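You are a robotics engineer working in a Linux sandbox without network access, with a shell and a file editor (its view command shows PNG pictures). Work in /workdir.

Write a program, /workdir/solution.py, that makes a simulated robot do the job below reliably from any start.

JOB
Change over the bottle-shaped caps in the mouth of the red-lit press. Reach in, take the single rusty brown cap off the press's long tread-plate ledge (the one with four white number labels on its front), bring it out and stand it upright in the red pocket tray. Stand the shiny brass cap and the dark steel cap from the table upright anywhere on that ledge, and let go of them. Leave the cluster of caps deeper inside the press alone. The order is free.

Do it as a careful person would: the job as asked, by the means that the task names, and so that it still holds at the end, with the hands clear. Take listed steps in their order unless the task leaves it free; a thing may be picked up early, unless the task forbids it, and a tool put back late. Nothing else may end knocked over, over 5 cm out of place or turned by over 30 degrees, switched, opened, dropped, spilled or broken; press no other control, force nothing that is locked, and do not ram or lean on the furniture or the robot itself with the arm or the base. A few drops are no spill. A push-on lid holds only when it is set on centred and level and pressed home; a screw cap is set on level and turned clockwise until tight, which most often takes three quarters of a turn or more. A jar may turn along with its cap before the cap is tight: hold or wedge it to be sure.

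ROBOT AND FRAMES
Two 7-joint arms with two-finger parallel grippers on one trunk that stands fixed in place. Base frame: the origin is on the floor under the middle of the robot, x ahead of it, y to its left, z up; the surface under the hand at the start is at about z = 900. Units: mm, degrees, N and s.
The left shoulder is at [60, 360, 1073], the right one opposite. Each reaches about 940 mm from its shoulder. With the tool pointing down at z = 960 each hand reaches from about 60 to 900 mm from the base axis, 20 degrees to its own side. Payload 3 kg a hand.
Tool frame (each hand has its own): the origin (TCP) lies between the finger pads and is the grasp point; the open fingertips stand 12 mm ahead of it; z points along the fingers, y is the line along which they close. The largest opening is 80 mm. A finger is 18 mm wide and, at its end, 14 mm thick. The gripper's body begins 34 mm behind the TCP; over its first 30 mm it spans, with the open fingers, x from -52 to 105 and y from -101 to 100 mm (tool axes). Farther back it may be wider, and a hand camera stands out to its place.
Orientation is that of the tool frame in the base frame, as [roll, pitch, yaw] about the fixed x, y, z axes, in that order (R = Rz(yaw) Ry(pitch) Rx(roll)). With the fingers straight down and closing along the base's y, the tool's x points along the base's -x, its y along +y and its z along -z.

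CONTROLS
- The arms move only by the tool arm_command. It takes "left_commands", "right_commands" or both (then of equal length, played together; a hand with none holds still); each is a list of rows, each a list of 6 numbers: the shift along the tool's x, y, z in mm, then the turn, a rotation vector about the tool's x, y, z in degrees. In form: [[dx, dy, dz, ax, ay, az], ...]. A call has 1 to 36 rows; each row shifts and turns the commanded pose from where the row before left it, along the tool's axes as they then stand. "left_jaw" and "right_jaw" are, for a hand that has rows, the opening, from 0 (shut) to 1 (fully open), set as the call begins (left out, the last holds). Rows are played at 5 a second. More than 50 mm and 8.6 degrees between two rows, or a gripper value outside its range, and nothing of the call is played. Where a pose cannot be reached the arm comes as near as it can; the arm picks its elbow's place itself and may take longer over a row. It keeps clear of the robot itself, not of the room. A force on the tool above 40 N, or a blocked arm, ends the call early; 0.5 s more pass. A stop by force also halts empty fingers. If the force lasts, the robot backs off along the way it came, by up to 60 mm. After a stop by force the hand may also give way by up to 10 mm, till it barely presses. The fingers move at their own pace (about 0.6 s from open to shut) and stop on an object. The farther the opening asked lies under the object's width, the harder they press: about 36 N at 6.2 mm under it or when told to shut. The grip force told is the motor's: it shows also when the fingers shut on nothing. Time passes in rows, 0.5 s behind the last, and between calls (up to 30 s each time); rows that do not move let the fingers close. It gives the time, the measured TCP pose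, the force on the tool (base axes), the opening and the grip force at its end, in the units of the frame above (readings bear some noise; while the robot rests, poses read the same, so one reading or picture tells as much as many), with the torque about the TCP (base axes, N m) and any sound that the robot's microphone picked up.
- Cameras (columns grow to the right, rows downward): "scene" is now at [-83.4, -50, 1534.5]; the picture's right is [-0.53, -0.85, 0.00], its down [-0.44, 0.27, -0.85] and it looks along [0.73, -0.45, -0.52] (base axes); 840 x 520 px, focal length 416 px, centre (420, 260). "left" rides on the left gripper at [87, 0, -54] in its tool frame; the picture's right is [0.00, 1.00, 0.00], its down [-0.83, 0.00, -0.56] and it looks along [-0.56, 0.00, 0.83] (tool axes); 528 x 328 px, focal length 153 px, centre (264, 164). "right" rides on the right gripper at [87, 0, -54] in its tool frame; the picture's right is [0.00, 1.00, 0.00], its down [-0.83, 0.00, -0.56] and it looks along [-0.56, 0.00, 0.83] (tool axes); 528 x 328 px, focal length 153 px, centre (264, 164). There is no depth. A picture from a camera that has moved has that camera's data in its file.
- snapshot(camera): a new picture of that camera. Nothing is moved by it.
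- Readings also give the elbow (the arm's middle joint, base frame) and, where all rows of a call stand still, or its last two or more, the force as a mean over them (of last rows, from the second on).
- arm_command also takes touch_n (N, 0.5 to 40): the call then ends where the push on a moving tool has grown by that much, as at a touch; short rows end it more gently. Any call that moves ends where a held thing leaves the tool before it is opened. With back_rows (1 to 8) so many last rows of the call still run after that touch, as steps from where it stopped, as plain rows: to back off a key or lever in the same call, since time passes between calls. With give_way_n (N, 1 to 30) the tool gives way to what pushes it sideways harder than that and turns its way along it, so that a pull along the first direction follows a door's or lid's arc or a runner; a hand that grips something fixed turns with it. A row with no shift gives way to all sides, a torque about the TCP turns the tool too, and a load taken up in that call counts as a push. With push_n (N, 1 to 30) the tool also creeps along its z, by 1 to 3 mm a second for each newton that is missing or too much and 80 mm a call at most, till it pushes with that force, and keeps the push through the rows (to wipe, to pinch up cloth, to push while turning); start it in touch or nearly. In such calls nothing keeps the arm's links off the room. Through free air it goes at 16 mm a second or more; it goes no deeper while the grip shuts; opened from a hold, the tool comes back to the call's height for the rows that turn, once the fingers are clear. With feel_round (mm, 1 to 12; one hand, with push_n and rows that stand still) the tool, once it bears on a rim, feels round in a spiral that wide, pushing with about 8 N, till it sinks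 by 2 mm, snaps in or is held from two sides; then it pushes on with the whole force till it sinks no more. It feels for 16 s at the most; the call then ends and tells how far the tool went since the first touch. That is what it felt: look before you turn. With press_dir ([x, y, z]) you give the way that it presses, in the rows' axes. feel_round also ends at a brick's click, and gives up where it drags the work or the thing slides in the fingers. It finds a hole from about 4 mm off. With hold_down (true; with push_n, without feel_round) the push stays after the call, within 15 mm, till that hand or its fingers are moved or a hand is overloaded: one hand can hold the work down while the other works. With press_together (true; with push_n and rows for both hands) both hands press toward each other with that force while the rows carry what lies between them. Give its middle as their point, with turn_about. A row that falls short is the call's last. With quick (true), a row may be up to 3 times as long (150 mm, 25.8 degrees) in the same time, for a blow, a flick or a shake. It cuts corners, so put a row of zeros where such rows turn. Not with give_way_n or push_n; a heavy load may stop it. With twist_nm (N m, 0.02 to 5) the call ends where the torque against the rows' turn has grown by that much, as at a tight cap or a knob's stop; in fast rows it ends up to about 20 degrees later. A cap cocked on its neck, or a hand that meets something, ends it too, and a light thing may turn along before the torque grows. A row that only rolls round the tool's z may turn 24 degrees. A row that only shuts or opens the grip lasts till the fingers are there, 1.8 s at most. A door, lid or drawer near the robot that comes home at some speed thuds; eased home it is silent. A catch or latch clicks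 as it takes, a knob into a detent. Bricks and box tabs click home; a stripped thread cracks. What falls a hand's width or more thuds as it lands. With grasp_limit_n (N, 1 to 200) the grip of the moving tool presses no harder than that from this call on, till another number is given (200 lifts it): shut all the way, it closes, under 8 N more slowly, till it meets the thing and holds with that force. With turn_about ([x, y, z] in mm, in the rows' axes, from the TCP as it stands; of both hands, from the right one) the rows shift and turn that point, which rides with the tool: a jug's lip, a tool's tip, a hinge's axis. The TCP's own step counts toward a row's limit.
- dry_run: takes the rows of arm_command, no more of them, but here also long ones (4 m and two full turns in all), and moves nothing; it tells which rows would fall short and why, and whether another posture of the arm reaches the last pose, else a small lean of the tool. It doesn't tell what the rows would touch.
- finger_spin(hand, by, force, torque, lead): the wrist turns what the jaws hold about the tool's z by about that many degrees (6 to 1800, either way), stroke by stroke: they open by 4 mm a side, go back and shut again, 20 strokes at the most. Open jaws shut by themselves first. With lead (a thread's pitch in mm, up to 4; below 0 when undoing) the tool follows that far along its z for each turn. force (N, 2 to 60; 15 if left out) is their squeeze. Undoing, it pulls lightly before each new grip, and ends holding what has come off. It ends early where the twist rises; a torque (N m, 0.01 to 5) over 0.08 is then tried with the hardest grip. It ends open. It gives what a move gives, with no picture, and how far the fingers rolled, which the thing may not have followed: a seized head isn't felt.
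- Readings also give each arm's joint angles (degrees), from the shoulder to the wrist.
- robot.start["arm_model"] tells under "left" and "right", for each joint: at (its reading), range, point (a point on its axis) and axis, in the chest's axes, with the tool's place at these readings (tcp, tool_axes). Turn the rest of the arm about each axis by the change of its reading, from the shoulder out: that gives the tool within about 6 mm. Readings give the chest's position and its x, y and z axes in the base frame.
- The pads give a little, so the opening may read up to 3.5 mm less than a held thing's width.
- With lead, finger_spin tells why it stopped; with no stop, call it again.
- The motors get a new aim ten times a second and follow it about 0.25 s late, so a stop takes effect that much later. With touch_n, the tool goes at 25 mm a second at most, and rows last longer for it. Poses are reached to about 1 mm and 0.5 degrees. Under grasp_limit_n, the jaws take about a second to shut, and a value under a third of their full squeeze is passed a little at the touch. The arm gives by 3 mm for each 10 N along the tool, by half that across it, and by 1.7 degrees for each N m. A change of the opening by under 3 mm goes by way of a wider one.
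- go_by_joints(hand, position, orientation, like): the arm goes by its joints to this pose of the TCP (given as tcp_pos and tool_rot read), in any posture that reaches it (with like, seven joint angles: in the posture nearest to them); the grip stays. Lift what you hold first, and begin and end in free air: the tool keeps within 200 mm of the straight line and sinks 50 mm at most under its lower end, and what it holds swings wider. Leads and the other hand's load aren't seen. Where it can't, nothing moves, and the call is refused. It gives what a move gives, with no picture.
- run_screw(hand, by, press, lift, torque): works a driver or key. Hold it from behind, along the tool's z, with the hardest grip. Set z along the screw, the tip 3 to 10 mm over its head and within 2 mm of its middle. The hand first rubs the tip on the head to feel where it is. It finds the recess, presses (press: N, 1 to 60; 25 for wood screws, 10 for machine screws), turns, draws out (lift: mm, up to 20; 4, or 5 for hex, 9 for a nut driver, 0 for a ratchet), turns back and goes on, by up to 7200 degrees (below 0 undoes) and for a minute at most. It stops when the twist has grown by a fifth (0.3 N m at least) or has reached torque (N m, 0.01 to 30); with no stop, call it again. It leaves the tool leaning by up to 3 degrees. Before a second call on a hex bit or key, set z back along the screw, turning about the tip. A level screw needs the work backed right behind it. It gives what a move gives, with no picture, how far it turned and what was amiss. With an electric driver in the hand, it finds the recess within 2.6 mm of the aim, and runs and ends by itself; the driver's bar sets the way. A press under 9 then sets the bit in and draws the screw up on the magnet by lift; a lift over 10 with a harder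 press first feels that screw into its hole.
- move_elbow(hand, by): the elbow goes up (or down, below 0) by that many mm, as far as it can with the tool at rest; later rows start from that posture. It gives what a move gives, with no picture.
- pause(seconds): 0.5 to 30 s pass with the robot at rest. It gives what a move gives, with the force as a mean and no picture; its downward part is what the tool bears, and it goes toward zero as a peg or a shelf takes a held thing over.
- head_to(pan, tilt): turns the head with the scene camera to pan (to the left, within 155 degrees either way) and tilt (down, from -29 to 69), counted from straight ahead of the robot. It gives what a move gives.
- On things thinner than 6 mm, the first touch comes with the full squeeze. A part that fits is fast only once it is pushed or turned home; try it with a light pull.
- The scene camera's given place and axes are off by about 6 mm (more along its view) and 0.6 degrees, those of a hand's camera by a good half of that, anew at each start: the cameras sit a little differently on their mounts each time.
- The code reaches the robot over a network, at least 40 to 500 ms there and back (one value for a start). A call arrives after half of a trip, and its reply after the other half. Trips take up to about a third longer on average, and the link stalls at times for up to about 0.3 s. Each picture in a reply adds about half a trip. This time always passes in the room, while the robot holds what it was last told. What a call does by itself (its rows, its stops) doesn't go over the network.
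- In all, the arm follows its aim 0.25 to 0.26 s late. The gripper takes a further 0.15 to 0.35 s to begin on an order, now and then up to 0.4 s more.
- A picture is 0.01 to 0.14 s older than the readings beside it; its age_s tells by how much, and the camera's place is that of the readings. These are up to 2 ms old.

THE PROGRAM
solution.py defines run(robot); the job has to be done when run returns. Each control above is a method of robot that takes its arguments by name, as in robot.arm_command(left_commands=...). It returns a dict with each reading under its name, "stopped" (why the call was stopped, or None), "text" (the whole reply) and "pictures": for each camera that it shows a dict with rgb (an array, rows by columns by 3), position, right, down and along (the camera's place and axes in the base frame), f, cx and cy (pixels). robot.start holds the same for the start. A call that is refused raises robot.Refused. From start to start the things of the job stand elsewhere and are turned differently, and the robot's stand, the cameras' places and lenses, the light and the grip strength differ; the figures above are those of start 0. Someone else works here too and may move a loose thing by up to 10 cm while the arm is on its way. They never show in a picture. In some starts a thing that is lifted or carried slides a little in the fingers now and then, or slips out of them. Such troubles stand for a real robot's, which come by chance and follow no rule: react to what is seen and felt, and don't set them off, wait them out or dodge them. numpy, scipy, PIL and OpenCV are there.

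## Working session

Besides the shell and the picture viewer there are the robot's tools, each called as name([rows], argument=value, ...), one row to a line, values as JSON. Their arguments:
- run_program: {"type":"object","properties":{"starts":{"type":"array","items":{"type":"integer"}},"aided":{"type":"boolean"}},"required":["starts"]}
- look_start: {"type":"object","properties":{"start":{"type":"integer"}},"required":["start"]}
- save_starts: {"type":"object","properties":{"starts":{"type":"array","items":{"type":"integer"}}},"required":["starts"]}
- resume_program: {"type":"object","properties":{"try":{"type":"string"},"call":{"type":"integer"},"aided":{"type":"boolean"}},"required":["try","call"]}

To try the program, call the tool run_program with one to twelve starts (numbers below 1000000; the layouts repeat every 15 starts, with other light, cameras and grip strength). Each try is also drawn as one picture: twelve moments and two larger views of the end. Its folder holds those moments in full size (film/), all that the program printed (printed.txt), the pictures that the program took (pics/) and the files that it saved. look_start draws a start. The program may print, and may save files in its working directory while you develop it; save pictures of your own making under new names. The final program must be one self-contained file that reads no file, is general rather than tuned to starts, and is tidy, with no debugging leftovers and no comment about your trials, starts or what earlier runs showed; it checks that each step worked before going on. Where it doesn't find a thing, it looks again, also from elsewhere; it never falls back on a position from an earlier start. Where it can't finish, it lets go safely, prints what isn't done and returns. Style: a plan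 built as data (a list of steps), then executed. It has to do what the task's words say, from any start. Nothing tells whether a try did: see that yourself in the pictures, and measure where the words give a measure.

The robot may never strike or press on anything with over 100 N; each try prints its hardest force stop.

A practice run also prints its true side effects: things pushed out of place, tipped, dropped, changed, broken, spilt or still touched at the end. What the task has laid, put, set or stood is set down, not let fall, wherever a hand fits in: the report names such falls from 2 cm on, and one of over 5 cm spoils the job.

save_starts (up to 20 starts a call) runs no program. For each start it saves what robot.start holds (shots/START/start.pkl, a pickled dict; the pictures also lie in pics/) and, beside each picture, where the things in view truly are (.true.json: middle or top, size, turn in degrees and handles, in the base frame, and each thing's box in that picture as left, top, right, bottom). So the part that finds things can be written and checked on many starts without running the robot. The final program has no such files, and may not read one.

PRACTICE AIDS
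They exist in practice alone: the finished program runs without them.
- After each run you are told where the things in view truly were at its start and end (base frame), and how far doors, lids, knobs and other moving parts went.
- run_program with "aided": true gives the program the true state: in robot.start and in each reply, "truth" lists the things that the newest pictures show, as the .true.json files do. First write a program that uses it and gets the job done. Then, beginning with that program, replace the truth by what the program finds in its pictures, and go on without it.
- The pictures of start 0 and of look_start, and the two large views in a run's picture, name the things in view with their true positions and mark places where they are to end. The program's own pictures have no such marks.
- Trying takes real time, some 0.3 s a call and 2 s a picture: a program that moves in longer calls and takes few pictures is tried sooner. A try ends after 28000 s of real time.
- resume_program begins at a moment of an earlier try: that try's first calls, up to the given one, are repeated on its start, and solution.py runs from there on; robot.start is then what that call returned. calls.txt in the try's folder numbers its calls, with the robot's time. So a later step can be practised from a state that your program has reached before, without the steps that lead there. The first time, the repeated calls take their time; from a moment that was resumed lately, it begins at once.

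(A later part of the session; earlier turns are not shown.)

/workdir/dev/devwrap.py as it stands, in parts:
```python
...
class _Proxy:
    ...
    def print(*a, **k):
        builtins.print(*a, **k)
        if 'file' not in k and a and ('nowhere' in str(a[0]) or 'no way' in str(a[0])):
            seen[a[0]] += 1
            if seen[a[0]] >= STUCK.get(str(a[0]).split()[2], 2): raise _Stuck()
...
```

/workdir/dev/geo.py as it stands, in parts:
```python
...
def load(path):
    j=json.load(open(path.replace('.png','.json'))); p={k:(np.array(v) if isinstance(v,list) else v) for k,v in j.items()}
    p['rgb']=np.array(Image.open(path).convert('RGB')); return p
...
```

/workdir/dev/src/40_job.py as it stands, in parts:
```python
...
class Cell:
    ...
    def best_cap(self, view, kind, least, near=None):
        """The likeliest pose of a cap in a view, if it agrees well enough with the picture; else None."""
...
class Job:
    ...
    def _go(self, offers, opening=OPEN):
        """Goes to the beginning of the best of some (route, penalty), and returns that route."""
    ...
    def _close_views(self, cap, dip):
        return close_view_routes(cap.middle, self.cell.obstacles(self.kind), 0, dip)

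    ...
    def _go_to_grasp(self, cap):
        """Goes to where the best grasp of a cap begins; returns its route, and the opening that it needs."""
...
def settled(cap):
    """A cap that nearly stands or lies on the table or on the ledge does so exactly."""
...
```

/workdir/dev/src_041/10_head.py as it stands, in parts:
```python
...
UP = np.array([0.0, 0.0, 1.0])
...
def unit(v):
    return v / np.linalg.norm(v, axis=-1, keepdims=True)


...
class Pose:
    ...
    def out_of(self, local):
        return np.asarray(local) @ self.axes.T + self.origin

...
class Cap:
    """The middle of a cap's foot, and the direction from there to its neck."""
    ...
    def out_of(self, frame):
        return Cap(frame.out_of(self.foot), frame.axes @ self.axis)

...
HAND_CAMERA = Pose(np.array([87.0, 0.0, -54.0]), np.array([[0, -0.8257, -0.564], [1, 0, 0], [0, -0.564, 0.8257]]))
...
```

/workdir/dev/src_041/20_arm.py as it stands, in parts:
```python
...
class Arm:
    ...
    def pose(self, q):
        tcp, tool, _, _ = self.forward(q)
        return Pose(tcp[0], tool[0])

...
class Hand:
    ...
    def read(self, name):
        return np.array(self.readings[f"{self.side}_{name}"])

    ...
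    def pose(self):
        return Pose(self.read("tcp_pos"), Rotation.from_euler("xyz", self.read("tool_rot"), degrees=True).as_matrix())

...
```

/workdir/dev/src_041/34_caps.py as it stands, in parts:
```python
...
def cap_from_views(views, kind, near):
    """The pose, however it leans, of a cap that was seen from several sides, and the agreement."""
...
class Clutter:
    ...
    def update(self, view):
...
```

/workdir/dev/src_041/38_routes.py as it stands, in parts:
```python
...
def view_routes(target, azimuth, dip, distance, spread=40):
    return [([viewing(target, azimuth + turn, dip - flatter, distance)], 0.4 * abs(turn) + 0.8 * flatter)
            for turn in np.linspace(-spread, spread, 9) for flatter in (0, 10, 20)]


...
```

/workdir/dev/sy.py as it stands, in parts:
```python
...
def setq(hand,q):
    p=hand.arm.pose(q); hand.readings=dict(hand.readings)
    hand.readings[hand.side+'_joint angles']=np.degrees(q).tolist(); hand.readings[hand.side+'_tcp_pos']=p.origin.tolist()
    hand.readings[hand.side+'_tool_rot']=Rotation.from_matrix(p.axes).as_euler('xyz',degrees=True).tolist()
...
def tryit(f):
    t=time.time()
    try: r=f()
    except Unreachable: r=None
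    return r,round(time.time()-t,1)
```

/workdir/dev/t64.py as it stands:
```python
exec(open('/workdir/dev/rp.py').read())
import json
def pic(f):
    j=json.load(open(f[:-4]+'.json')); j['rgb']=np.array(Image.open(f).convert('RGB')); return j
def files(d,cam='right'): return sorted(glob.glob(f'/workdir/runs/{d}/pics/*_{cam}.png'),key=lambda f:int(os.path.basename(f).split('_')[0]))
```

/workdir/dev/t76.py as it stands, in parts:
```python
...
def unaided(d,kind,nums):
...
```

```bash
cd /workdir/dev; cat src/20_arm.py; cat sy.py
```

```text
# ------------------------------------------------- kinematics and planning

def hand_balls(opening, held=None):
    """Balls (x, y, z, radius) that cover the gripper, its camera, the wrist and a held cap, in the tool frame."""
    palm = [(x, y, z, 12) for x in (-40, -8, 24) for y in np.linspace(-89, 89, 9) for z in (-50, -75, -100)]
    fingers = [(0, side * (opening / 2 + y), z, radius)
               for side in (-1, 1) for y, z, radius in ((7, 3, 12), (12, -14, 13), (18, -30, 14))]
    behind = [(87, 0, -56, 24), (55, 0, -72, 20), (0, 0, -135, 60), (0, 0, -190, 55), (0, 0, -235, 55)]
    load = [(*(held.foot + held.axis * height), CAP_RADIUS + 3) for height in (12, 36, 60)] if held else []
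    return np.array(palm + fingers + behind + load, float)


OPEN_HAND, SHUT_HAND = hand_balls(OPEN), hand_balls(SHUT)


def hand_gap(obstacles, pose, balls=OPEN_HAND):
    return (room(obstacles, pose.out_of(balls[:, :3])) - balls[:, 3]).min()


class Arm:
    """Kinematics of one arm, for many postures at once (joint angles in radians)."""

    def __init__(self, model, chest):
        self.at = np.radians(model["at"])
        self.low, self.high = np.radians(model["range"]).T
        self.points = np.array(model["point"]) + chest
        self.axes = unit(np.array(model["axis"]))
        self.tcp = np.array(model["tcp"]) + chest
        self.tool = Rotation.from_matrix(np.transpose(model["tool_axes"])).as_matrix()
        self.shoulder = self.points[0]

    def forward(self, q):
        """TCP, tool axes, and each joint's point and axis."""
        q = np.atleast_2d(q)
        turn, shift = np.tile(np.eye(3), (len(q), 1, 1)), np.zeros((len(q), 3))
        points, axes = [], []
        for point, axis, angle in zip(self.points, self.axes, (q - self.at).T[..., None, None]):
            points.append(turn @ point + shift)
            axes.append(turn @ axis)
            cross = np.cross(np.eye(3), axis)
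            turn = turn @ (np.eye(3) + np.sin(angle) * cross + (1 - np.cos(angle)) * (cross @ cross))
            shift = points[-1] - turn @ point
        return turn @ self.tcp + shift, turn @ self.tool, np.stack(points, 1), np.stack(axes, 1)

    def pose(self, q):
        tcp, tool, _, _ = self.forward(q)
        return Pose(tcp[0], tool[0])

    def solve(self, origins, tool_axes, seeds, rounds=30):
        """The postures near the seeds that reach the poses, and which of them do."""
        q = np.array(seeds, float, ndmin=2)
        for _ in range(rounds):
            tcp, tool, points, axes = self.forward(q)
            turn = Rotation.from_matrix(tool_axes @ tool.transpose(0, 2, 1)).as_rotvec()
            error = np.hstack([(origins - tcp) / 300, turn])
            effect = np.concatenate([np.cross(axes, tcp[:, None] - points) / 300, axes], 2)
            damped = effect.transpose(0, 2, 1) @ effect + 1e-3 * np.eye(6)
            step = (effect @ np.linalg.solve(damped, error[..., None]))[..., 0]
            step *= 0.5 / np.maximum(0.5, np.abs(step).max(1, keepdims=True))
            q = np.clip(q + step, self.low + 0.05, self.high - 0.05)
        return q, np.linalg.norm(error, axis=1) < 4e-3

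    def leeway(self, q):
        """Degrees to the nearest joint limit or to a stretched elbow."""
        limits = np.minimum(q - self.low, self.high - q).min(1)
        return np.minimum(np.degrees(limits), np.degrees(q[:, 3]) - 30)

    def balls(self, q, on_tool=OPEN_HAND):
        """Centres and radii of the balls on the tool, and of balls that cover the links."""
        tcp, tool, points, axes = self.forward(q)
        elbow, wrist, hinge = points[:, 3], points[:, 4], axes[:, 5]
        links = [elbow + (wrist - elbow) * part for part in (0, 0.25, 0.5, 0.75, 1)]
        links += [wrist + 70 * hinge, wrist - 70 * hinge]
        centres = np.hstack([tcp[:, None] + on_tool[:, :3] @ tool.transpose(0, 2, 1), np.stack(links, 1)])
        return centres, np.r_[on_tool[:, 3], [70] * 5, [58] * 2]

    def as_boxes(self, q):
        """This arm as obstacles for the other one."""
        centres, radii = self.balls(q)
        _, _, points, _ = self.forward(q)
        parts = [(centre, radius) for centre, radius in zip(centres[0], radii) if radius > 20]
        parts += [((self.shoulder + points[0, 3]) / 2, 75), (self.pose(q).out_of([0, 0, -50]), 100)]
        return [Box(Pose(centre, np.eye(3)), np.full(3, 0.9 * radius)) for centre, radius in parts]

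    def pedestal(self):
        return Box.within(Pose(self.shoulder, np.eye(3)), (-90, -80, -400), (70, 80, 70))


class Planner:
    """Finds postures and ways for one arm among obstacles."""
    PLAIN = np.random.default_rng(0).uniform([-80, -30, -50, 40, -90, 10, -200],
                                             [80, 50, 50, 150, 90, 130, 100], (24, 7))
    WRIST_OVER = [(side * turn, 60, -side * turn, 90, side * wrist, bend, side * 90)
                  for side in (-1, 1) for turn, wrist, bend in ((20, 140, 45), (50, 140, 45), (40, 60, 0))]
    SEEDS = np.radians(np.vstack([PLAIN, WRIST_OVER]))
    LEAST_GAP = 3.0
    TRAVEL_WEIGHTS = np.array([1.0, 1.0, 1.0, 0.5, 0.7, 0.3, 0.2])
    DETOURS = [(x, 0, z) for x, z in ((0, 30), (0, 80), (-80, 80), (-70, 0), (-140, 0), (-220, 50), (0, 160),
                                      (-80, 160), (-160, 160), (80, 160), (-80, 260), (-200, 260), (80, 260))]

    def __init__(self, arm, on_tool, obstacles):
        self.arm, self.on_tool, self.obstacles = arm, on_tool, obstacles

    def gaps(self, q, links_only=False):
        """The gap to each obstacle (rows) in each posture (columns)."""
        centres, radii = self.arm.balls(q, self.on_tool[:0] if links_only else self.on_tool)
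        return np.array([(obstacle.distance(centres) - radii).min(1) for obstacle in self.obstacles])

    def posture_cost(self, q, now):
        _, _, points, _ = self.arm.forward(q)
        low_elbow = np.maximum(self.arm.shoulder[2] + 150 - points[:, 3, 2], 0)
        twisted = np.maximum(np.degrees(np.abs(q[:, [0, 2, 4]])) - 60, 0).sum(1)
        cramped = np.maximum(22 - self.arm.leeway(q), 0)
        return 4 * np.abs(q - now) @ self.TRAVEL_WEIGHTS + 0.1 * low_elbow + 0.15 * twisted + 1.5 * cramped

    def rank(self, routes, penalties, now):
        """The routes that can be followed, best first, as (cost, index, first posture).

        A route is a list of tool poses, followed in straight lines; all are equally long.
        """
        origins = np.array([[pose.origin for pose in route] for route in routes])
        axes = np.array([[pose.axes for pose in route] for route in routes])
        seeds = np.vstack([now, self.SEEDS])
        index = np.repeat(np.arange(len(routes)), len(seeds))
        tightest = np.argmin([round(hand_gap(self.obstacles, pose, self.on_tool)) for pose in routes[0]])
        q, reached = self.arm.solve(origins[index, tightest], axes[index, tightest], np.tile(seeds, (len(routes), 1)))
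        reached &= (self.arm.leeway(q) > 6) & (self.gaps(q, links_only=True).min(0) >= self.LEAST_GAP)
        cost = np.where(reached, self.posture_cost(q, now), np.inf).reshape(len(routes), -1)
        cheapest = np.argsort(cost, 1)[:, :max(3, 300 // len(routes))]
        keep = (cheapest + len(seeds) * np.arange(len(routes))[:, None]).ravel()
        keep = keep[reached[keep]]
        if not len(keep):
            return []
        there, index = q[keep], index[keep]
        cost, gap, good = self.posture_cost(there, now), self.gaps(there).min(0), reached[keep]
        for stations in (range(tightest, len(routes[0])), range(tightest, -1, -1)):
            q = there
            for (a, b), part in product(zip(stations, stations[1:]), (1 / 3, 2 / 3, 1)):
                origin = origins[index, a] * (1 - part) + origins[index, b] * part
                q, reached = self.arm.solve(origin, axes[index, b], q, 8)
                good &= reached & (self.arm.leeway(q) > 6)
                gap = np.minimum(gap, self.gaps(q).min(0))
            cost = np.maximum(cost, self.posture_cost(q, now))
        cost += 1.5 * np.maximum(22 - gap, 0) + np.array(penalties)[index]
        return [(cost[k], index[k], q[k]) for k in np.argsort(cost) if good[k] and gap[k] >= self.LEAST_GAP]

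    def choices(self, offers, now):
        """Of some (route, penalty), those that can be followed, about best first, as (route, first posture)."""
        roomy = (offer for offer in sorted(offers, key=lambda offer: offer[1])
                 if all(hand_gap(self.obstacles, pose, self.on_tool) >= self.LEAST_GAP for pose in offer[0]))
        while batch := list(islice(roomy, 150)):
            for _, index, posture in self.rank(*zip(*batch), now)[:12]:
                yield batch[index][0], posture

    def way(self, start, goal, margin):
        """Postures that lead from start to goal clear of the obstacles; none if no way is found.

        The way keeps a margin from each obstacle, or less from those that are close at its ends.
        """
        ends = self.gaps(np.array([start, goal])).min(1)
        wanted = np.minimum(margin * np.minimum(ends / 50, 1), ends - 4)[:, None]

        @cache
        def clear(a, b):
            return (self.gaps(np.linspace(nodes[a], nodes[b], 25)) >= wanted).all()

        nodes = np.array([start, goal])
        if clear(0, 1):
            return [goal]
        seeds = np.repeat(np.linspace(start, goal, 5), len(self.DETOURS), 0)
        tcp, tool, _, _ = self.arm.forward(seeds)
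        q, reached = self.arm.solve(tcp + np.tile(self.DETOURS, (5, 1)), tool, seeds)
        nodes = np.vstack([nodes, q[reached & (self.gaps(q) >= wanted).all(0)]])
        heights = self.arm.forward(nodes)[0][:, 2] - TABLE_Z
        lengths = np.abs(nodes[:, None] - nodes) @ self.TRAVEL_WEIGHTS + 0.003 * (heights[:, None] + heights)
        for _ in range(150):
            onward = dijkstra(lengths, indices=1, return_predecessors=True)[1]
            if onward[0] < 0:
                break
            legs = [(0, onward[0])]
            while legs[-1][1] != 1:
                legs.append((legs[-1][1], onward[legs[-1][1]]))
            blocked = [leg for leg in legs if not clear(*leg)]
            if not blocked:
                return [nodes[b] for _, b in legs]
            for a, b in blocked:
                lengths[a, b] = lengths[b, a] = np.inf
        return []


# ------------------------------------------------------------ robot's hand

class Hand:
    """One arm of the real robot: moves that are checked, and its latest readings."""
    STILL = [0.0] * 6

    def __init__(self, robot, side):
        self.robot, self.side = robot, side
        self.readings = robot.start
        self.arm = Arm(robot.start["arm_model"][side], np.array(robot.start["chest position"]))
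        self.parking = Pose(PARKING * (1, np.sign(self.arm.shoulder[1]), 1), tilted(180, 0))
        self.home = self.arm.shoulder * LEVEL + (370, 0, TABLE_Z)     # where on the table it works most easily
        self.lens = {}      # what is known of its camera
        self.gripping = False
        self.bumps = []     # obstacles that mark where it has met something unforeseen

    def read(self, name):
        return np.array(self.readings[f"{self.side}_{name}"])

    @property
    def pose(self):
        return Pose(self.read("tcp_pos"), Rotation.from_euler("xyz", self.read("tool_rot"), degrees=True).as_matrix())

    @property
    def joints(self):
        return np.radians(self.read("joint angles"))

    @property
    def width(self):
        return float(self.read("grip_width"))

    @property
    def holding(self):
        return self.gripping and self.width > GRIPPING + 1.5

    def take(self, readings):
        """Keeps new readings; tells whether the call was stopped."""
        self.readings = readings
        if self.gripping and not self.holding:
            raise Slip("the fingers are empty")
        return readings["stopped"] is not None

    def rest(self, seconds=0.5):
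        self.take(self.robot.pause(seconds=seconds))

    def play(self, rows, **options):
        return self.take(self.robot.arm_command(**{f"{self.side}_commands": rows}, **options))

    def set_jaw(self, opening):
        self.gripping = False
        self.play([self.STILL] * 5, **{f"{self.side}_jaw": opening / OPEN})

    def grip(self):
        self.set_jaw(GRIPPING)
        if abs(self.width - 2 * CAP_RADIUS) > 4:
            raise Setback("the fingers did not close on the cap's body")
        self.gripping = True

    def rows_through(self, goals, step):
        rows = []
        for start, goal in zip([self.pose, *goals], goals):
            shift = goal.origin - start.origin
            turn = Rotation.from_matrix(start.axes.T @ goal.axes).as_rotvec(degrees=True)
            needed = np.ceil(max(np.linalg.norm(shift) / step, np.linalg.norm(turn) / 5))
            count = int(np.clip(needed, 1, 34 // len(goals)))
            axes = start.axes @ Rotation.from_rotvec(np.outer(np.arange(count) / count, turn), degrees=True).as_matrix()
            rows += [(np.r_[shift @ at, turn] / count).tolist() for at in axes]
        return rows

    def glide(self, *goals, step=20.0):
        """Goes in straight lines."""
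        if self.play(self.rows_through(goals, step) + [self.STILL] * 2):
            raise Setback(self.readings["stopped"])
        if np.linalg.norm(self.pose.origin - goals[-1].origin) > 6:
            raise Setback("the arm fell short of its aim")

    def creep(self, goal, step=2.0, touch=3.0):
        """Goes gently in a straight line till it touches; tells whether it did."""
        return self.play(self.rows_through([goal], step), touch_n=touch)

    def _go_by_joints(self, q):
        pose = self.arm.pose(q)
        angles = Rotation.from_matrix(pose.axes).as_euler("xyz", degrees=True)
        return self.take(self.robot.go_by_joints(hand=self.side, position=pose.origin.tolist(),
                                                 orientation=angles.tolist(), like=np.degrees(q).tolist()))

    def swing(self, goal):
        """Goes by its joints to a posture, in pieces so that it keeps to the planned way; False if refused.

        If it bumps into something, it marks the place and goes back the way it came.
        """
        start = self.joints
        postures = np.linspace(start, goal, 1 + int(np.ceil(np.abs(goal - start).max() / np.radians(100))))
        try:
            for before, q in zip(postures, postures[1:]):
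                if self._go_by_joints(q):
                    why = self.readings["stopped"]
                    self.bumps.append(Box.within(self.pose, (-40, -60, -200), (60, 60, 0)))
                    self._go_by_joints(before)
                    raise Setback(why)
        except self.robot.Refused:
            return False
        return True


exec(open('/workdir/dev/t54.py').read().split("if __name__")[0])
LAY={0:((905,-150),(415,-480)),1:((905,-50),(317,-380)),2:((855,0),(252,-330)),3:((855,-100),(346,-430)),4:((855,-100),(287,-430)),5:((855,-100),(363,-430)),
     6:((905,650),(316,320)),7:((855,-150),(289,-480)),8:((905,-50),(296,-380)),9:((855,-100),(351,-430)),10:((855,0),(279,-330)),11:((905,50),(282,-280)),
     12:((855,-100),(377,-430)),13:((905,50),(325,-280)),14:((855,-50),(369,-380))}
BASE=pickle.load(open('/workdir/shots/0/start.pkl','rb'))
def setq(hand,q):
    p=hand.arm.pose(q); hand.readings=dict(hand.readings)
    hand.readings[hand.side+'_joint angles']=np.degrees(q).tolist(); hand.readings[hand.side+'_tcp_pos']=p.origin.tolist()
    hand.readings[hand.side+'_tool_rot']=Rotation.from_matrix(p.axes).as_euler('xyz',degrees=True).tolist()
def synth(lay,kind='steel'):
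    (lx,ly),(tx,ty)=LAY[lay]; job=Job(Fake(BASE,[],0))
    for h in job.hands:
        q,ok=h.arm.solve(h.parking.origin[None],h.parking.axes[None],np.radians([[4,-33,-7,101,-4,112,-3]]),60); setq(h,q[0])
        def swing(q,h=h): setq(h,q); return True
        h.swing=swing; h.lens={'grey':1}
    if lay!=6: job.hand,job.idle=job.hands[1],job.hands[0]
    job.main=job.hand; job.cell=Cell(Pose.level(tx,ty,900,0),Pose.level(lx,ly,1166,0)); job.kind=kind
    g=job.cell.clutter.grid
    job.cell.clutter._mark(((np.abs(g[...,0]-tx-198)<80)&(np.abs(g[...,1]-ty+130)<125))|((np.abs(g[...,0]-tx-180)<48)&(np.abs(g[...,1]-ty-220)<62)),1)
    return job
def lying(job,x,y,az): return Cap.around(job.cell.ledge.out_of([x,y,918.2-1166]),heading(az))
def tryit(f):
    t=time.time()
    try: r=f()
    except Unreachable: r=None
    return r,round(time.time()-t,1)
```

```bash
cd /workdir; sed -n 150,300p runs/041_start477/calls.txt | awk '{printf "%s:%s:%s  ", $1,$2,$4} END {print ""}'; ls runs/041_start477; ls runs/041_start477/pics | grep png | tail -50 | tr '\n' ' '; cat dev/upics.py; cat dev/t76.py; cat dev/build.sh; ls dev/src
```

```text
150:274.9:arm_command  151:276.0:pause  152:276.1:snapshot  153:281.1:go_by_joints  154:283.4:arm_command  155:285.6:go_by_joints  156:286.9:go_by_joints  157:287.9:pause  158:288.0:snapshot  159:291.2:go_by_joints  160:292.5:go_by_joints  161:293.6:pause  162:293.6:snapshot  163:295.8:go_by_joints  164:296.9:pause  165:296.9:snapshot  166:304.2:go_by_joints  167:305.2:pause  168:305.3:snapshot  169:307.4:arm_command  170:309.4:arm_command  171:313.1:arm_command  172:315.3:arm_command  173:317.2:arm_command  174:318.8:arm_command  175:319.9:pause  176:319.9:snapshot  177:324.2:go_by_joints  178:325.5:go_by_joints  179:326.5:pause  180:326.6:snapshot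  181:328.6:arm_command  182:333.8:arm_command  183:336.0:arm_command  184:338.1:arm_command  185:339.2:pause  186:339.2:snapshot  187:344.0:go_by_joints  188:345.1:pause  189:345.1:snapshot  190:347.9:arm_command  191:348.9:pause  192:349.0:snapshot  193:350.3:arm_command  194:352.4:arm_command  195:354.4:arm_command  196:356.7:arm_command  197:357.9:arm_command  198:360.0:arm_command  199:362.3:go_by_joints  200:364.0:go_by_joints  201:365.8:go_by_joints  202:366.9:pause  203:366.9:snapshot  204:370.2:go_by_joints  205:372.0:go_by_joints  206:373.3:go_by_joints  207:374.3:pause  208:374.4:snapshot  209:376.8:go_by_joints  210:377.9:pause  211:377.9:snapshot  212:385.9:go_by_joints  213:387.0:go_by_joints  214:388.1:pause  215:388.1:snapshot  216:390.3:arm_command  217:392.2:arm_command  218:396.0:arm_command  219:397.9:arm_command  220:399.7:arm_command  221:401.2:arm_command  222:402.3:pause  223:402.3:snapshot  224:408.1:go_by_joints  225:410.6:go_by_joints  226:412.9:arm_command  227:415.4:go_by_joints  228:417.0:go_by_joints  229:418.0:pause  230:418.1:snapshot  231:420.7:go_by_joints  232:421.8:pause  233:421.8:snapshot  234:425.0:go_by_joints  235:426.1:pause  236:426.1:snapshot  237:433.8:go_by_joints  238:436.0:go_by_joints  239:438.2:go_by_joints  240:440.8:go_by_joints  241:441.8:pause  242:441.9:snapshot  243:473.1:arm_command  244:474.6:arm_command  245:491.5:go_by_joints  246:493.7:go_by_joints  247:495.9:go_by_joints  248:497.4:go_by_joints  249:498.4:pause  250:498.5:snapshot  251:510.5:arm_command  252:512.0:arm_command  253:514.1:go_by_joints  254:515.2:pause  255:515.2:snapshot  256:517.8:go_by_joints  257:518.9:pause  258:519.0:snapshot  259:527.1:go_by_joints  260:529.3:go_by_joints  261:531.5:go_by_joints  262:534.0:go_by_joints  263:535.1:pause  264:535.1:snapshot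  265:566.3:arm_command  266:567.9:arm_command  267:585.4:go_by_joints  268:587.6:go_by_joints  269:589.8:go_by_joints  270:591.3:go_by_joints  271:592.4:pause  272:592.4:snapshot  273:604.8:arm_command  274:606.4:arm_command  275:608.9:go_by_joints  276:610.0:pause  277:610.0:snapshot  278:613.1:go_by_joints  279:614.2:pause  280:614.2:snapshot  281:622.8:go_by_joints  282:625.0:go_by_joints  283:627.2:go_by_joints  284:629.8:go_by_joints  285:630.9:pause  286:630.9:snapshot  287:662.1:arm_command  288:663.6:arm_command  289:664.8:arm_command  290:666.4:arm_command  291:683.9:go_by_joints  292:686.0:go_by_joints  293:688.3:go_by_joints  294:689.8:go_by_joints  295:690.8:pause  296:690.9:snapshot  297:703.3:arm_command  298:704.9:arm_command  299:707.5:go_by_joints  300:708.5:pause  
calls.txt
film
film.png
pics
printed.txt
solution.py
122_right.png 129_right.png 137_right.png 141_right.png 146_right.png 151_right.png 160_right.png 163_right.png 170_right.png 173_right.png 177_right.png 183_right.png 190_right.png 194_right.png 198_right.png 201_right.png 210_right.png 214_right.png 221_right.png 224_right.png 227_right.png 239_right.png 245_right.png 248_right.png 252_right.png 261_right.png 269_right.png 272_right.png 275_right.png 282_right.png 292_right.png 297_right.png 300_right.png 307_right.png 316_right.png 322_right.png 325_right.png 331_right.png 342_right.png 348_right.png 351_right.png 357_right.png 366_right.png 372_right.png 386_right.png 390_right.png 394_right.png 397_right.png 401_right.png 406_right.png import sys,glob,cv2,numpy as np
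from PIL import Image
d=sys.argv[1]; ims=[]
for n in sys.argv[2:]:
    f=glob.glob(f'/workdir/runs/{d}/pics/{int(n):03d}_*.png')[0]
    im=np.array(Image.open(f).convert('RGB').resize((528,328))).copy(); cv2.putText(im,n,(3,16),0,0.6,(0,255,255),2); ims.append(im)
k=2 if len(ims)<=4 else 3
while len(ims)%k: ims.append(ims[0]*0)
Image.fromarray(np.vstack([np.hstack(ims[i:i+k]) for i in range(0,len(ims),k)])).save('/tmp/a.png')
exec(open('/workdir/dev/t64.py').read())
exec(open('/workdir/dev/sy.py').read())
def unaided(d,kind,nums):
    lay=int(d[9:])%15; F=files(d,'left' if lay==6 else 'right'); job=synth(lay,kind); cell=job.cell; tray,ledge=cell.tray,cell.ledge
    tray=spot_tray(View(pic(sorted(glob.glob(f'/workdir/runs/{d}/pics/*_scene.png'))[-1]))) or tray
    S=[]
    for f in F[1:5]:
        v=View(pic(f),80.); tray,tr=sight_tray(v,tray); S.append((v,tr))
    mount,tray=calibrate(S,tray); grey=table_grey(S[0][0],tray.origin); cell.tray=tray; V={}
    for f in F:
        n=int(os.path.basename(f).split('_')[0])
        if n in nums: V[n]=View(pic(f),80.,mount,grey); V[n].mark_press(ledge)
    return job,V
def crops(V,kind,at,size=45):
    ims=[]
    for n,v in V.items():
        u=v.project(at[None])[0]; M=np.array([[3,0,135-3*u[0]],[0,3,135-3*u[1]]],float)
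        a=cv2.warpAffine(np.uint8(v.rgb),M,(270,270),flags=cv2.INTER_CUBIC); b=cv2.warpAffine(np.uint8(cap_colour(v,kind,at[2])*(195-100*v.murky)+60*v.murky),M,(270,270))
        cv2.putText(a,str(n),(3,16),0,0.6,(0,255,255),2); ims.append(np.vstack([a,np.dstack([b]*3)]))
    while len(ims)%6: ims.append(ims[0]*0)
    Image.fromarray(np.vstack([np.hstack(ims[i:i+6]) for i in range(0,len(ims),6)])).save('/tmp/a.png')
if __name__=='__main__' and sys.argv[0]=='t76.py':
    job,V=unaided('035_start429','brass',(176,181,197,234,246,254,261,272,285,303,311,323))
    at=np.array([474,-299,918.]); crops(V,'brass',at)
    for n,v in V.items():
        print(n,[(job.cell.ledge.into(c.middle).round()[:2].tolist(),c.axis.round(1).tolist(),round(a,2)) for c,a in resting_caps(v,'brass',TABLE_Z,table_space(job.cell.ledge)) if np.linalg.norm(c.middle-at)<90])
#!/bin/bash
cd /workdir/dev
python - "$@" <<'P'
import sys,glob
s="\n\n\n".join(open(f).read().strip("\n") for f in sorted(glob.glob('src/*.py')))+"\n"
if len(sys.argv)>1: s+=open('devwrap.py').read()
compile(s,'solution.py','exec'); open('/workdir/solution.py','w').write(s); print(len(s.splitlines()),'lines')
P
10_head.py
20_arm.py
30_view.py
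32_ledge.py
34_caps.py
38_routes.py
40_job.py
```

```bash
cd /workdir/dev; python upics.py 041_start477 245 248 252 261 269 272; python - <<'P'
import json,glob,numpy as np
for f in sorted(glob.glob('/workdir/runs/041_start477/pics/*_right.json'))[-26:]:
    j=json.load(open(f)); print(f.split('/')[-1], {k:(np.round(v,2).tolist() if k in('position','along','right') else '') for k,v in j.items() if k in('position','along','right')})
P
```

```text
252_right.json {'position': [447.6, -69.4, 1097.1], 'right': [-0.86, 0.52, 0.0], 'along': [-0.12, -0.2, -0.97]}
261_right.json {'position': [407.7, -133.8, 1129.9], 'right': [-0.86, 0.51, 0.0], 'along': [-0.13, -0.2, -0.97]}
269_right.json {'position': [449.9, -281.8, 1205.9], 'right': [0.64, 0.77, 0.0], 'along': [-0.13, 0.11, -0.99]}
272_right.json {'position': [505.7, -334.8, 1257.2], 'right': [0.64, -0.77, -0.0], 'along': [0.1, 0.09, -0.99]}
275_right.json {'position': [701.4, -319.5, 1115.8], 'right': [0.87, -0.5, 0.0], 'along': [0.07, 0.12, -0.99]}
282_right.json {'position': [715.5, -125.2, 1079.5], 'right': [-0.98, -0.18, -0.0], 'along': [0.08, -0.46, -0.88]}
292_right.json {'position': [703.4, -320.0, 1115.9], 'right': [0.87, -0.5, -0.0], 'along': [0.06, 0.12, -0.99]}
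297_right.json {'position': [612.6, -492.1, 1123.4], 'right': [0.5, -0.87, -0.0], 'along': [0.47, 0.27, -0.84]}
300_right.json {'position': [702.1, -320.0, 1116.0], 'right': [0.87, -0.5, -0.0], 'along': [0.07, 0.12, -0.99]}
307_right.json {'position': [715.9, -124.9, 1079.3], 'right': [-0.98, -0.18, 0.0], 'along': [0.08, -0.46, -0.88]}
316_right.json {'position': [702.7, -320.3, 1115.6], 'right': [0.87, -0.5, -0.0], 'along': [0.07, 0.12, -0.99]}
322_right.json {'position': [492.5, -416.3, 1257.4], 'right': [0.5, -0.86, -0.0], 'along': [0.12, 0.07, -0.99]}
325_right.json {'position': [701.3, -318.9, 1115.3], 'right': [0.87, -0.5, 0.0], 'along': [0.07, 0.11, -0.99]}
331_right.json {'position': [715.5, -125.3, 1079.2], 'right': [-0.98, -0.18, -0.0], 'along': [0.08, -0.46, -0.88]}
342_right.json {'position': [702.7, -320.3, 1115.6], 'right': [0.87, -0.5, 0.0], 'along': [0.07, 0.12, -0.99]}
348_right.json {'position': [506.2, -334.7, 1257.4], 'right': [0.64, -0.76, -0.0], 'along': [0.1, 0.09, -0.99]}
351_right.json {'position': [702.2, -320.2, 1115.6], 'right': [0.87, -0.5, -0.0], 'along': [0.07, 0.12, -0.99]}
357_right.json {'position': [715.6, -125.1, 1079.0], 'right': [-0.99, -0.17, -0.0], 'along': [0.08, -0.46, -0.88]}
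366_right.json {'position': [703.0, -320.0, 1115.8], 'right': [0.87, -0.5, 0.0], 'along': [0.07, 0.12, -0.99]}
372_right.json {'position': [716.1, -125.2, 1079.0], 'right': [-0.99, -0.17, -0.0], 'along': [0.08, -0.46, -0.89]}
386_right.json {'position': [595.5, -34.4, 1123.1], 'right': [-0.34, -0.94, -0.0], 'along': [0.51, -0.18, -0.84]}
390_right.json {'position': [482.7, -106.8, 1257.3], 'right': [-0.34, -0.94, -0.0], 'along': [0.13, -0.04, -0.99]}
394_right.json {'position': [767.3, -250.5, 1417.0], 'right': [0.0, -1.0, 0.0], 'along': [0.05, -0.0, -1.0]}
397_right.json {'position': [807.6, -351.0, 1414.4], 'right': [0.0, -1.0, -0.0], 'along': [-0.13, 0.0, -0.99]}
401_right.json {'position': [691.1, -350.4, 1366.1], 'right': [0.0, -1.0, 0.0], 'along': [0.47, 0.0, -0.88]}
406_right.json {'position': [443.9, -562.5, 1136.1], 'right': [0.86, 0.5, -0.0], 'along': [-0.07, 0.12, -0.99]}
```

View /tmp/a.png

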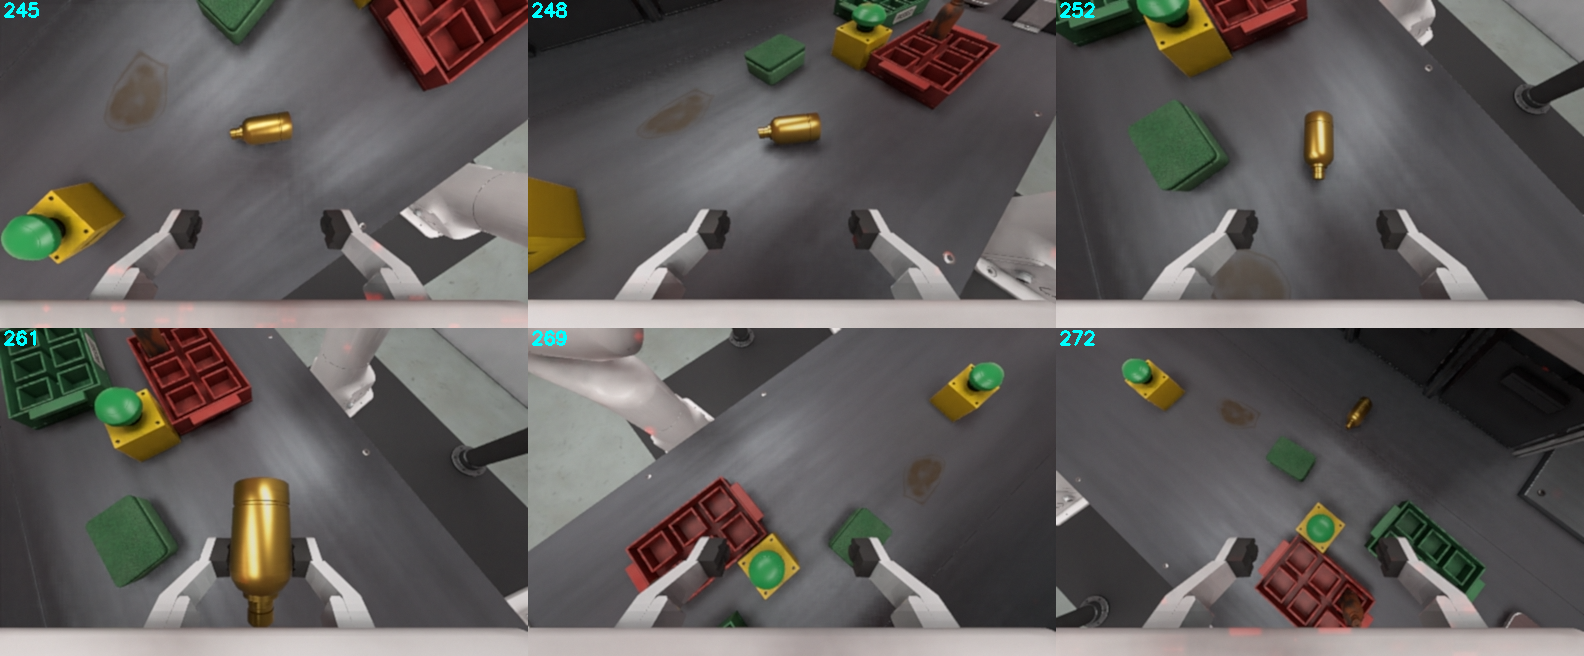

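```bash
cd /workdir/dev; cat > t80.py <<'P'
exec(open('/workdir/dev/t76.py').read().split("if __name__=='__main__' and")[0])
job,V=unaided('041_start477','brass',(272,275,282))
cell=job.cell
for v in V.values(): cell.clutter.update(v)
cell.caps['rusty']=Cap(np.array([408,-495,906.]),UP); cell.caps['steel']=Cap(np.array([826,-348,1166.]),UP)
near=cell.best_cap(V[272],'brass',0.6); print(near)
cap,a=cap_from_views([V[275],V[282]],'brass',near); cap=settled(cap); print(cap,a)
cell.caps['brass']=cap
log=[]
def swing(q,h=job.hand): print('  swing',np.degrees(q).round(), h.arm.pose(q).origin.round()); setq(h,q); return True
job.hand.swing=swing
print('survey'); job._go(view_routes(job.hand.home,180,88,330))
print('first'); r=job._go(job._close_views(cap,85)); c1=r[0].out_of(HAND_CAMERA.origin); print(c1.round())
q1=job.hand.joints
sight=unit(c1-cap.middle)
print('second'); r=job._go([(route,p) for route,p in job._close_views(cap,50) if 0.5<unit(route[0].out_of(HAND_CAMERA.origin)-cap.middle)@sight<0.85]); print(r[0].out_of(HAND_CAMERA.origin).round())
q2=job.hand.joints
print('grasp from second',tryit(lambda: job._go_to_grasp(cap)[1]))
setq(job.hand,q1)
print('grasp from first',tryit(lambda: job._go_to_grasp(cap)[1]))
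pickle.dump((cell.clutter,cap,q1,q2),open('/tmp/477.pkl','wb'))
P
time python t80.py
```

```text
Cap(foot=array([ 776.52, -253.87,  918.2 ]), axis=array([-1.  , -0.06,  0.  ]))
Cap(foot=array([ 778.15, -253.96,  918.2 ]), axis=array([-1.  , -0.07,  0.  ])) 0.9470173928297401
survey
  swing [  6.  -6.  -6. 112.  -0.  98.   0.] [ 499. -360. 1145.]
first
  swing [  15.    4.   -5.  128.  -11.   22. -161.] [ 668. -257. 1040.]
[ 721. -257. 1127.]
second
  swing [ 31.   9.  -7. 124. -63.  48. -81.] [ 630. -196.  997.]
  swing [ 36.  15.  -8. 123. -83.  54. -49.] [ 641. -174.  977.]
[ 636. -170. 1079.]
  swing [ 32.   6.  -7. 123. -57.  51. -44.] [ 629. -193. 1037.]
  swing [ 20.   8. -11. 127.  -3.  17.   8.] [ 682. -261. 1017.]
grasp from second (54.0, 2.0)
  swing [ 16.   5.  -7. 126.  -5.  21.   9.] [ 682. -261. 1047.]
  swing [ 16.   8.  -7. 127.  -4.  17.   9.] [ 682. -261. 1017.]
grasp from first (54.0, 1.8)
real	0m18.710s
user	0m18.717s
sys	0m0.124s
```

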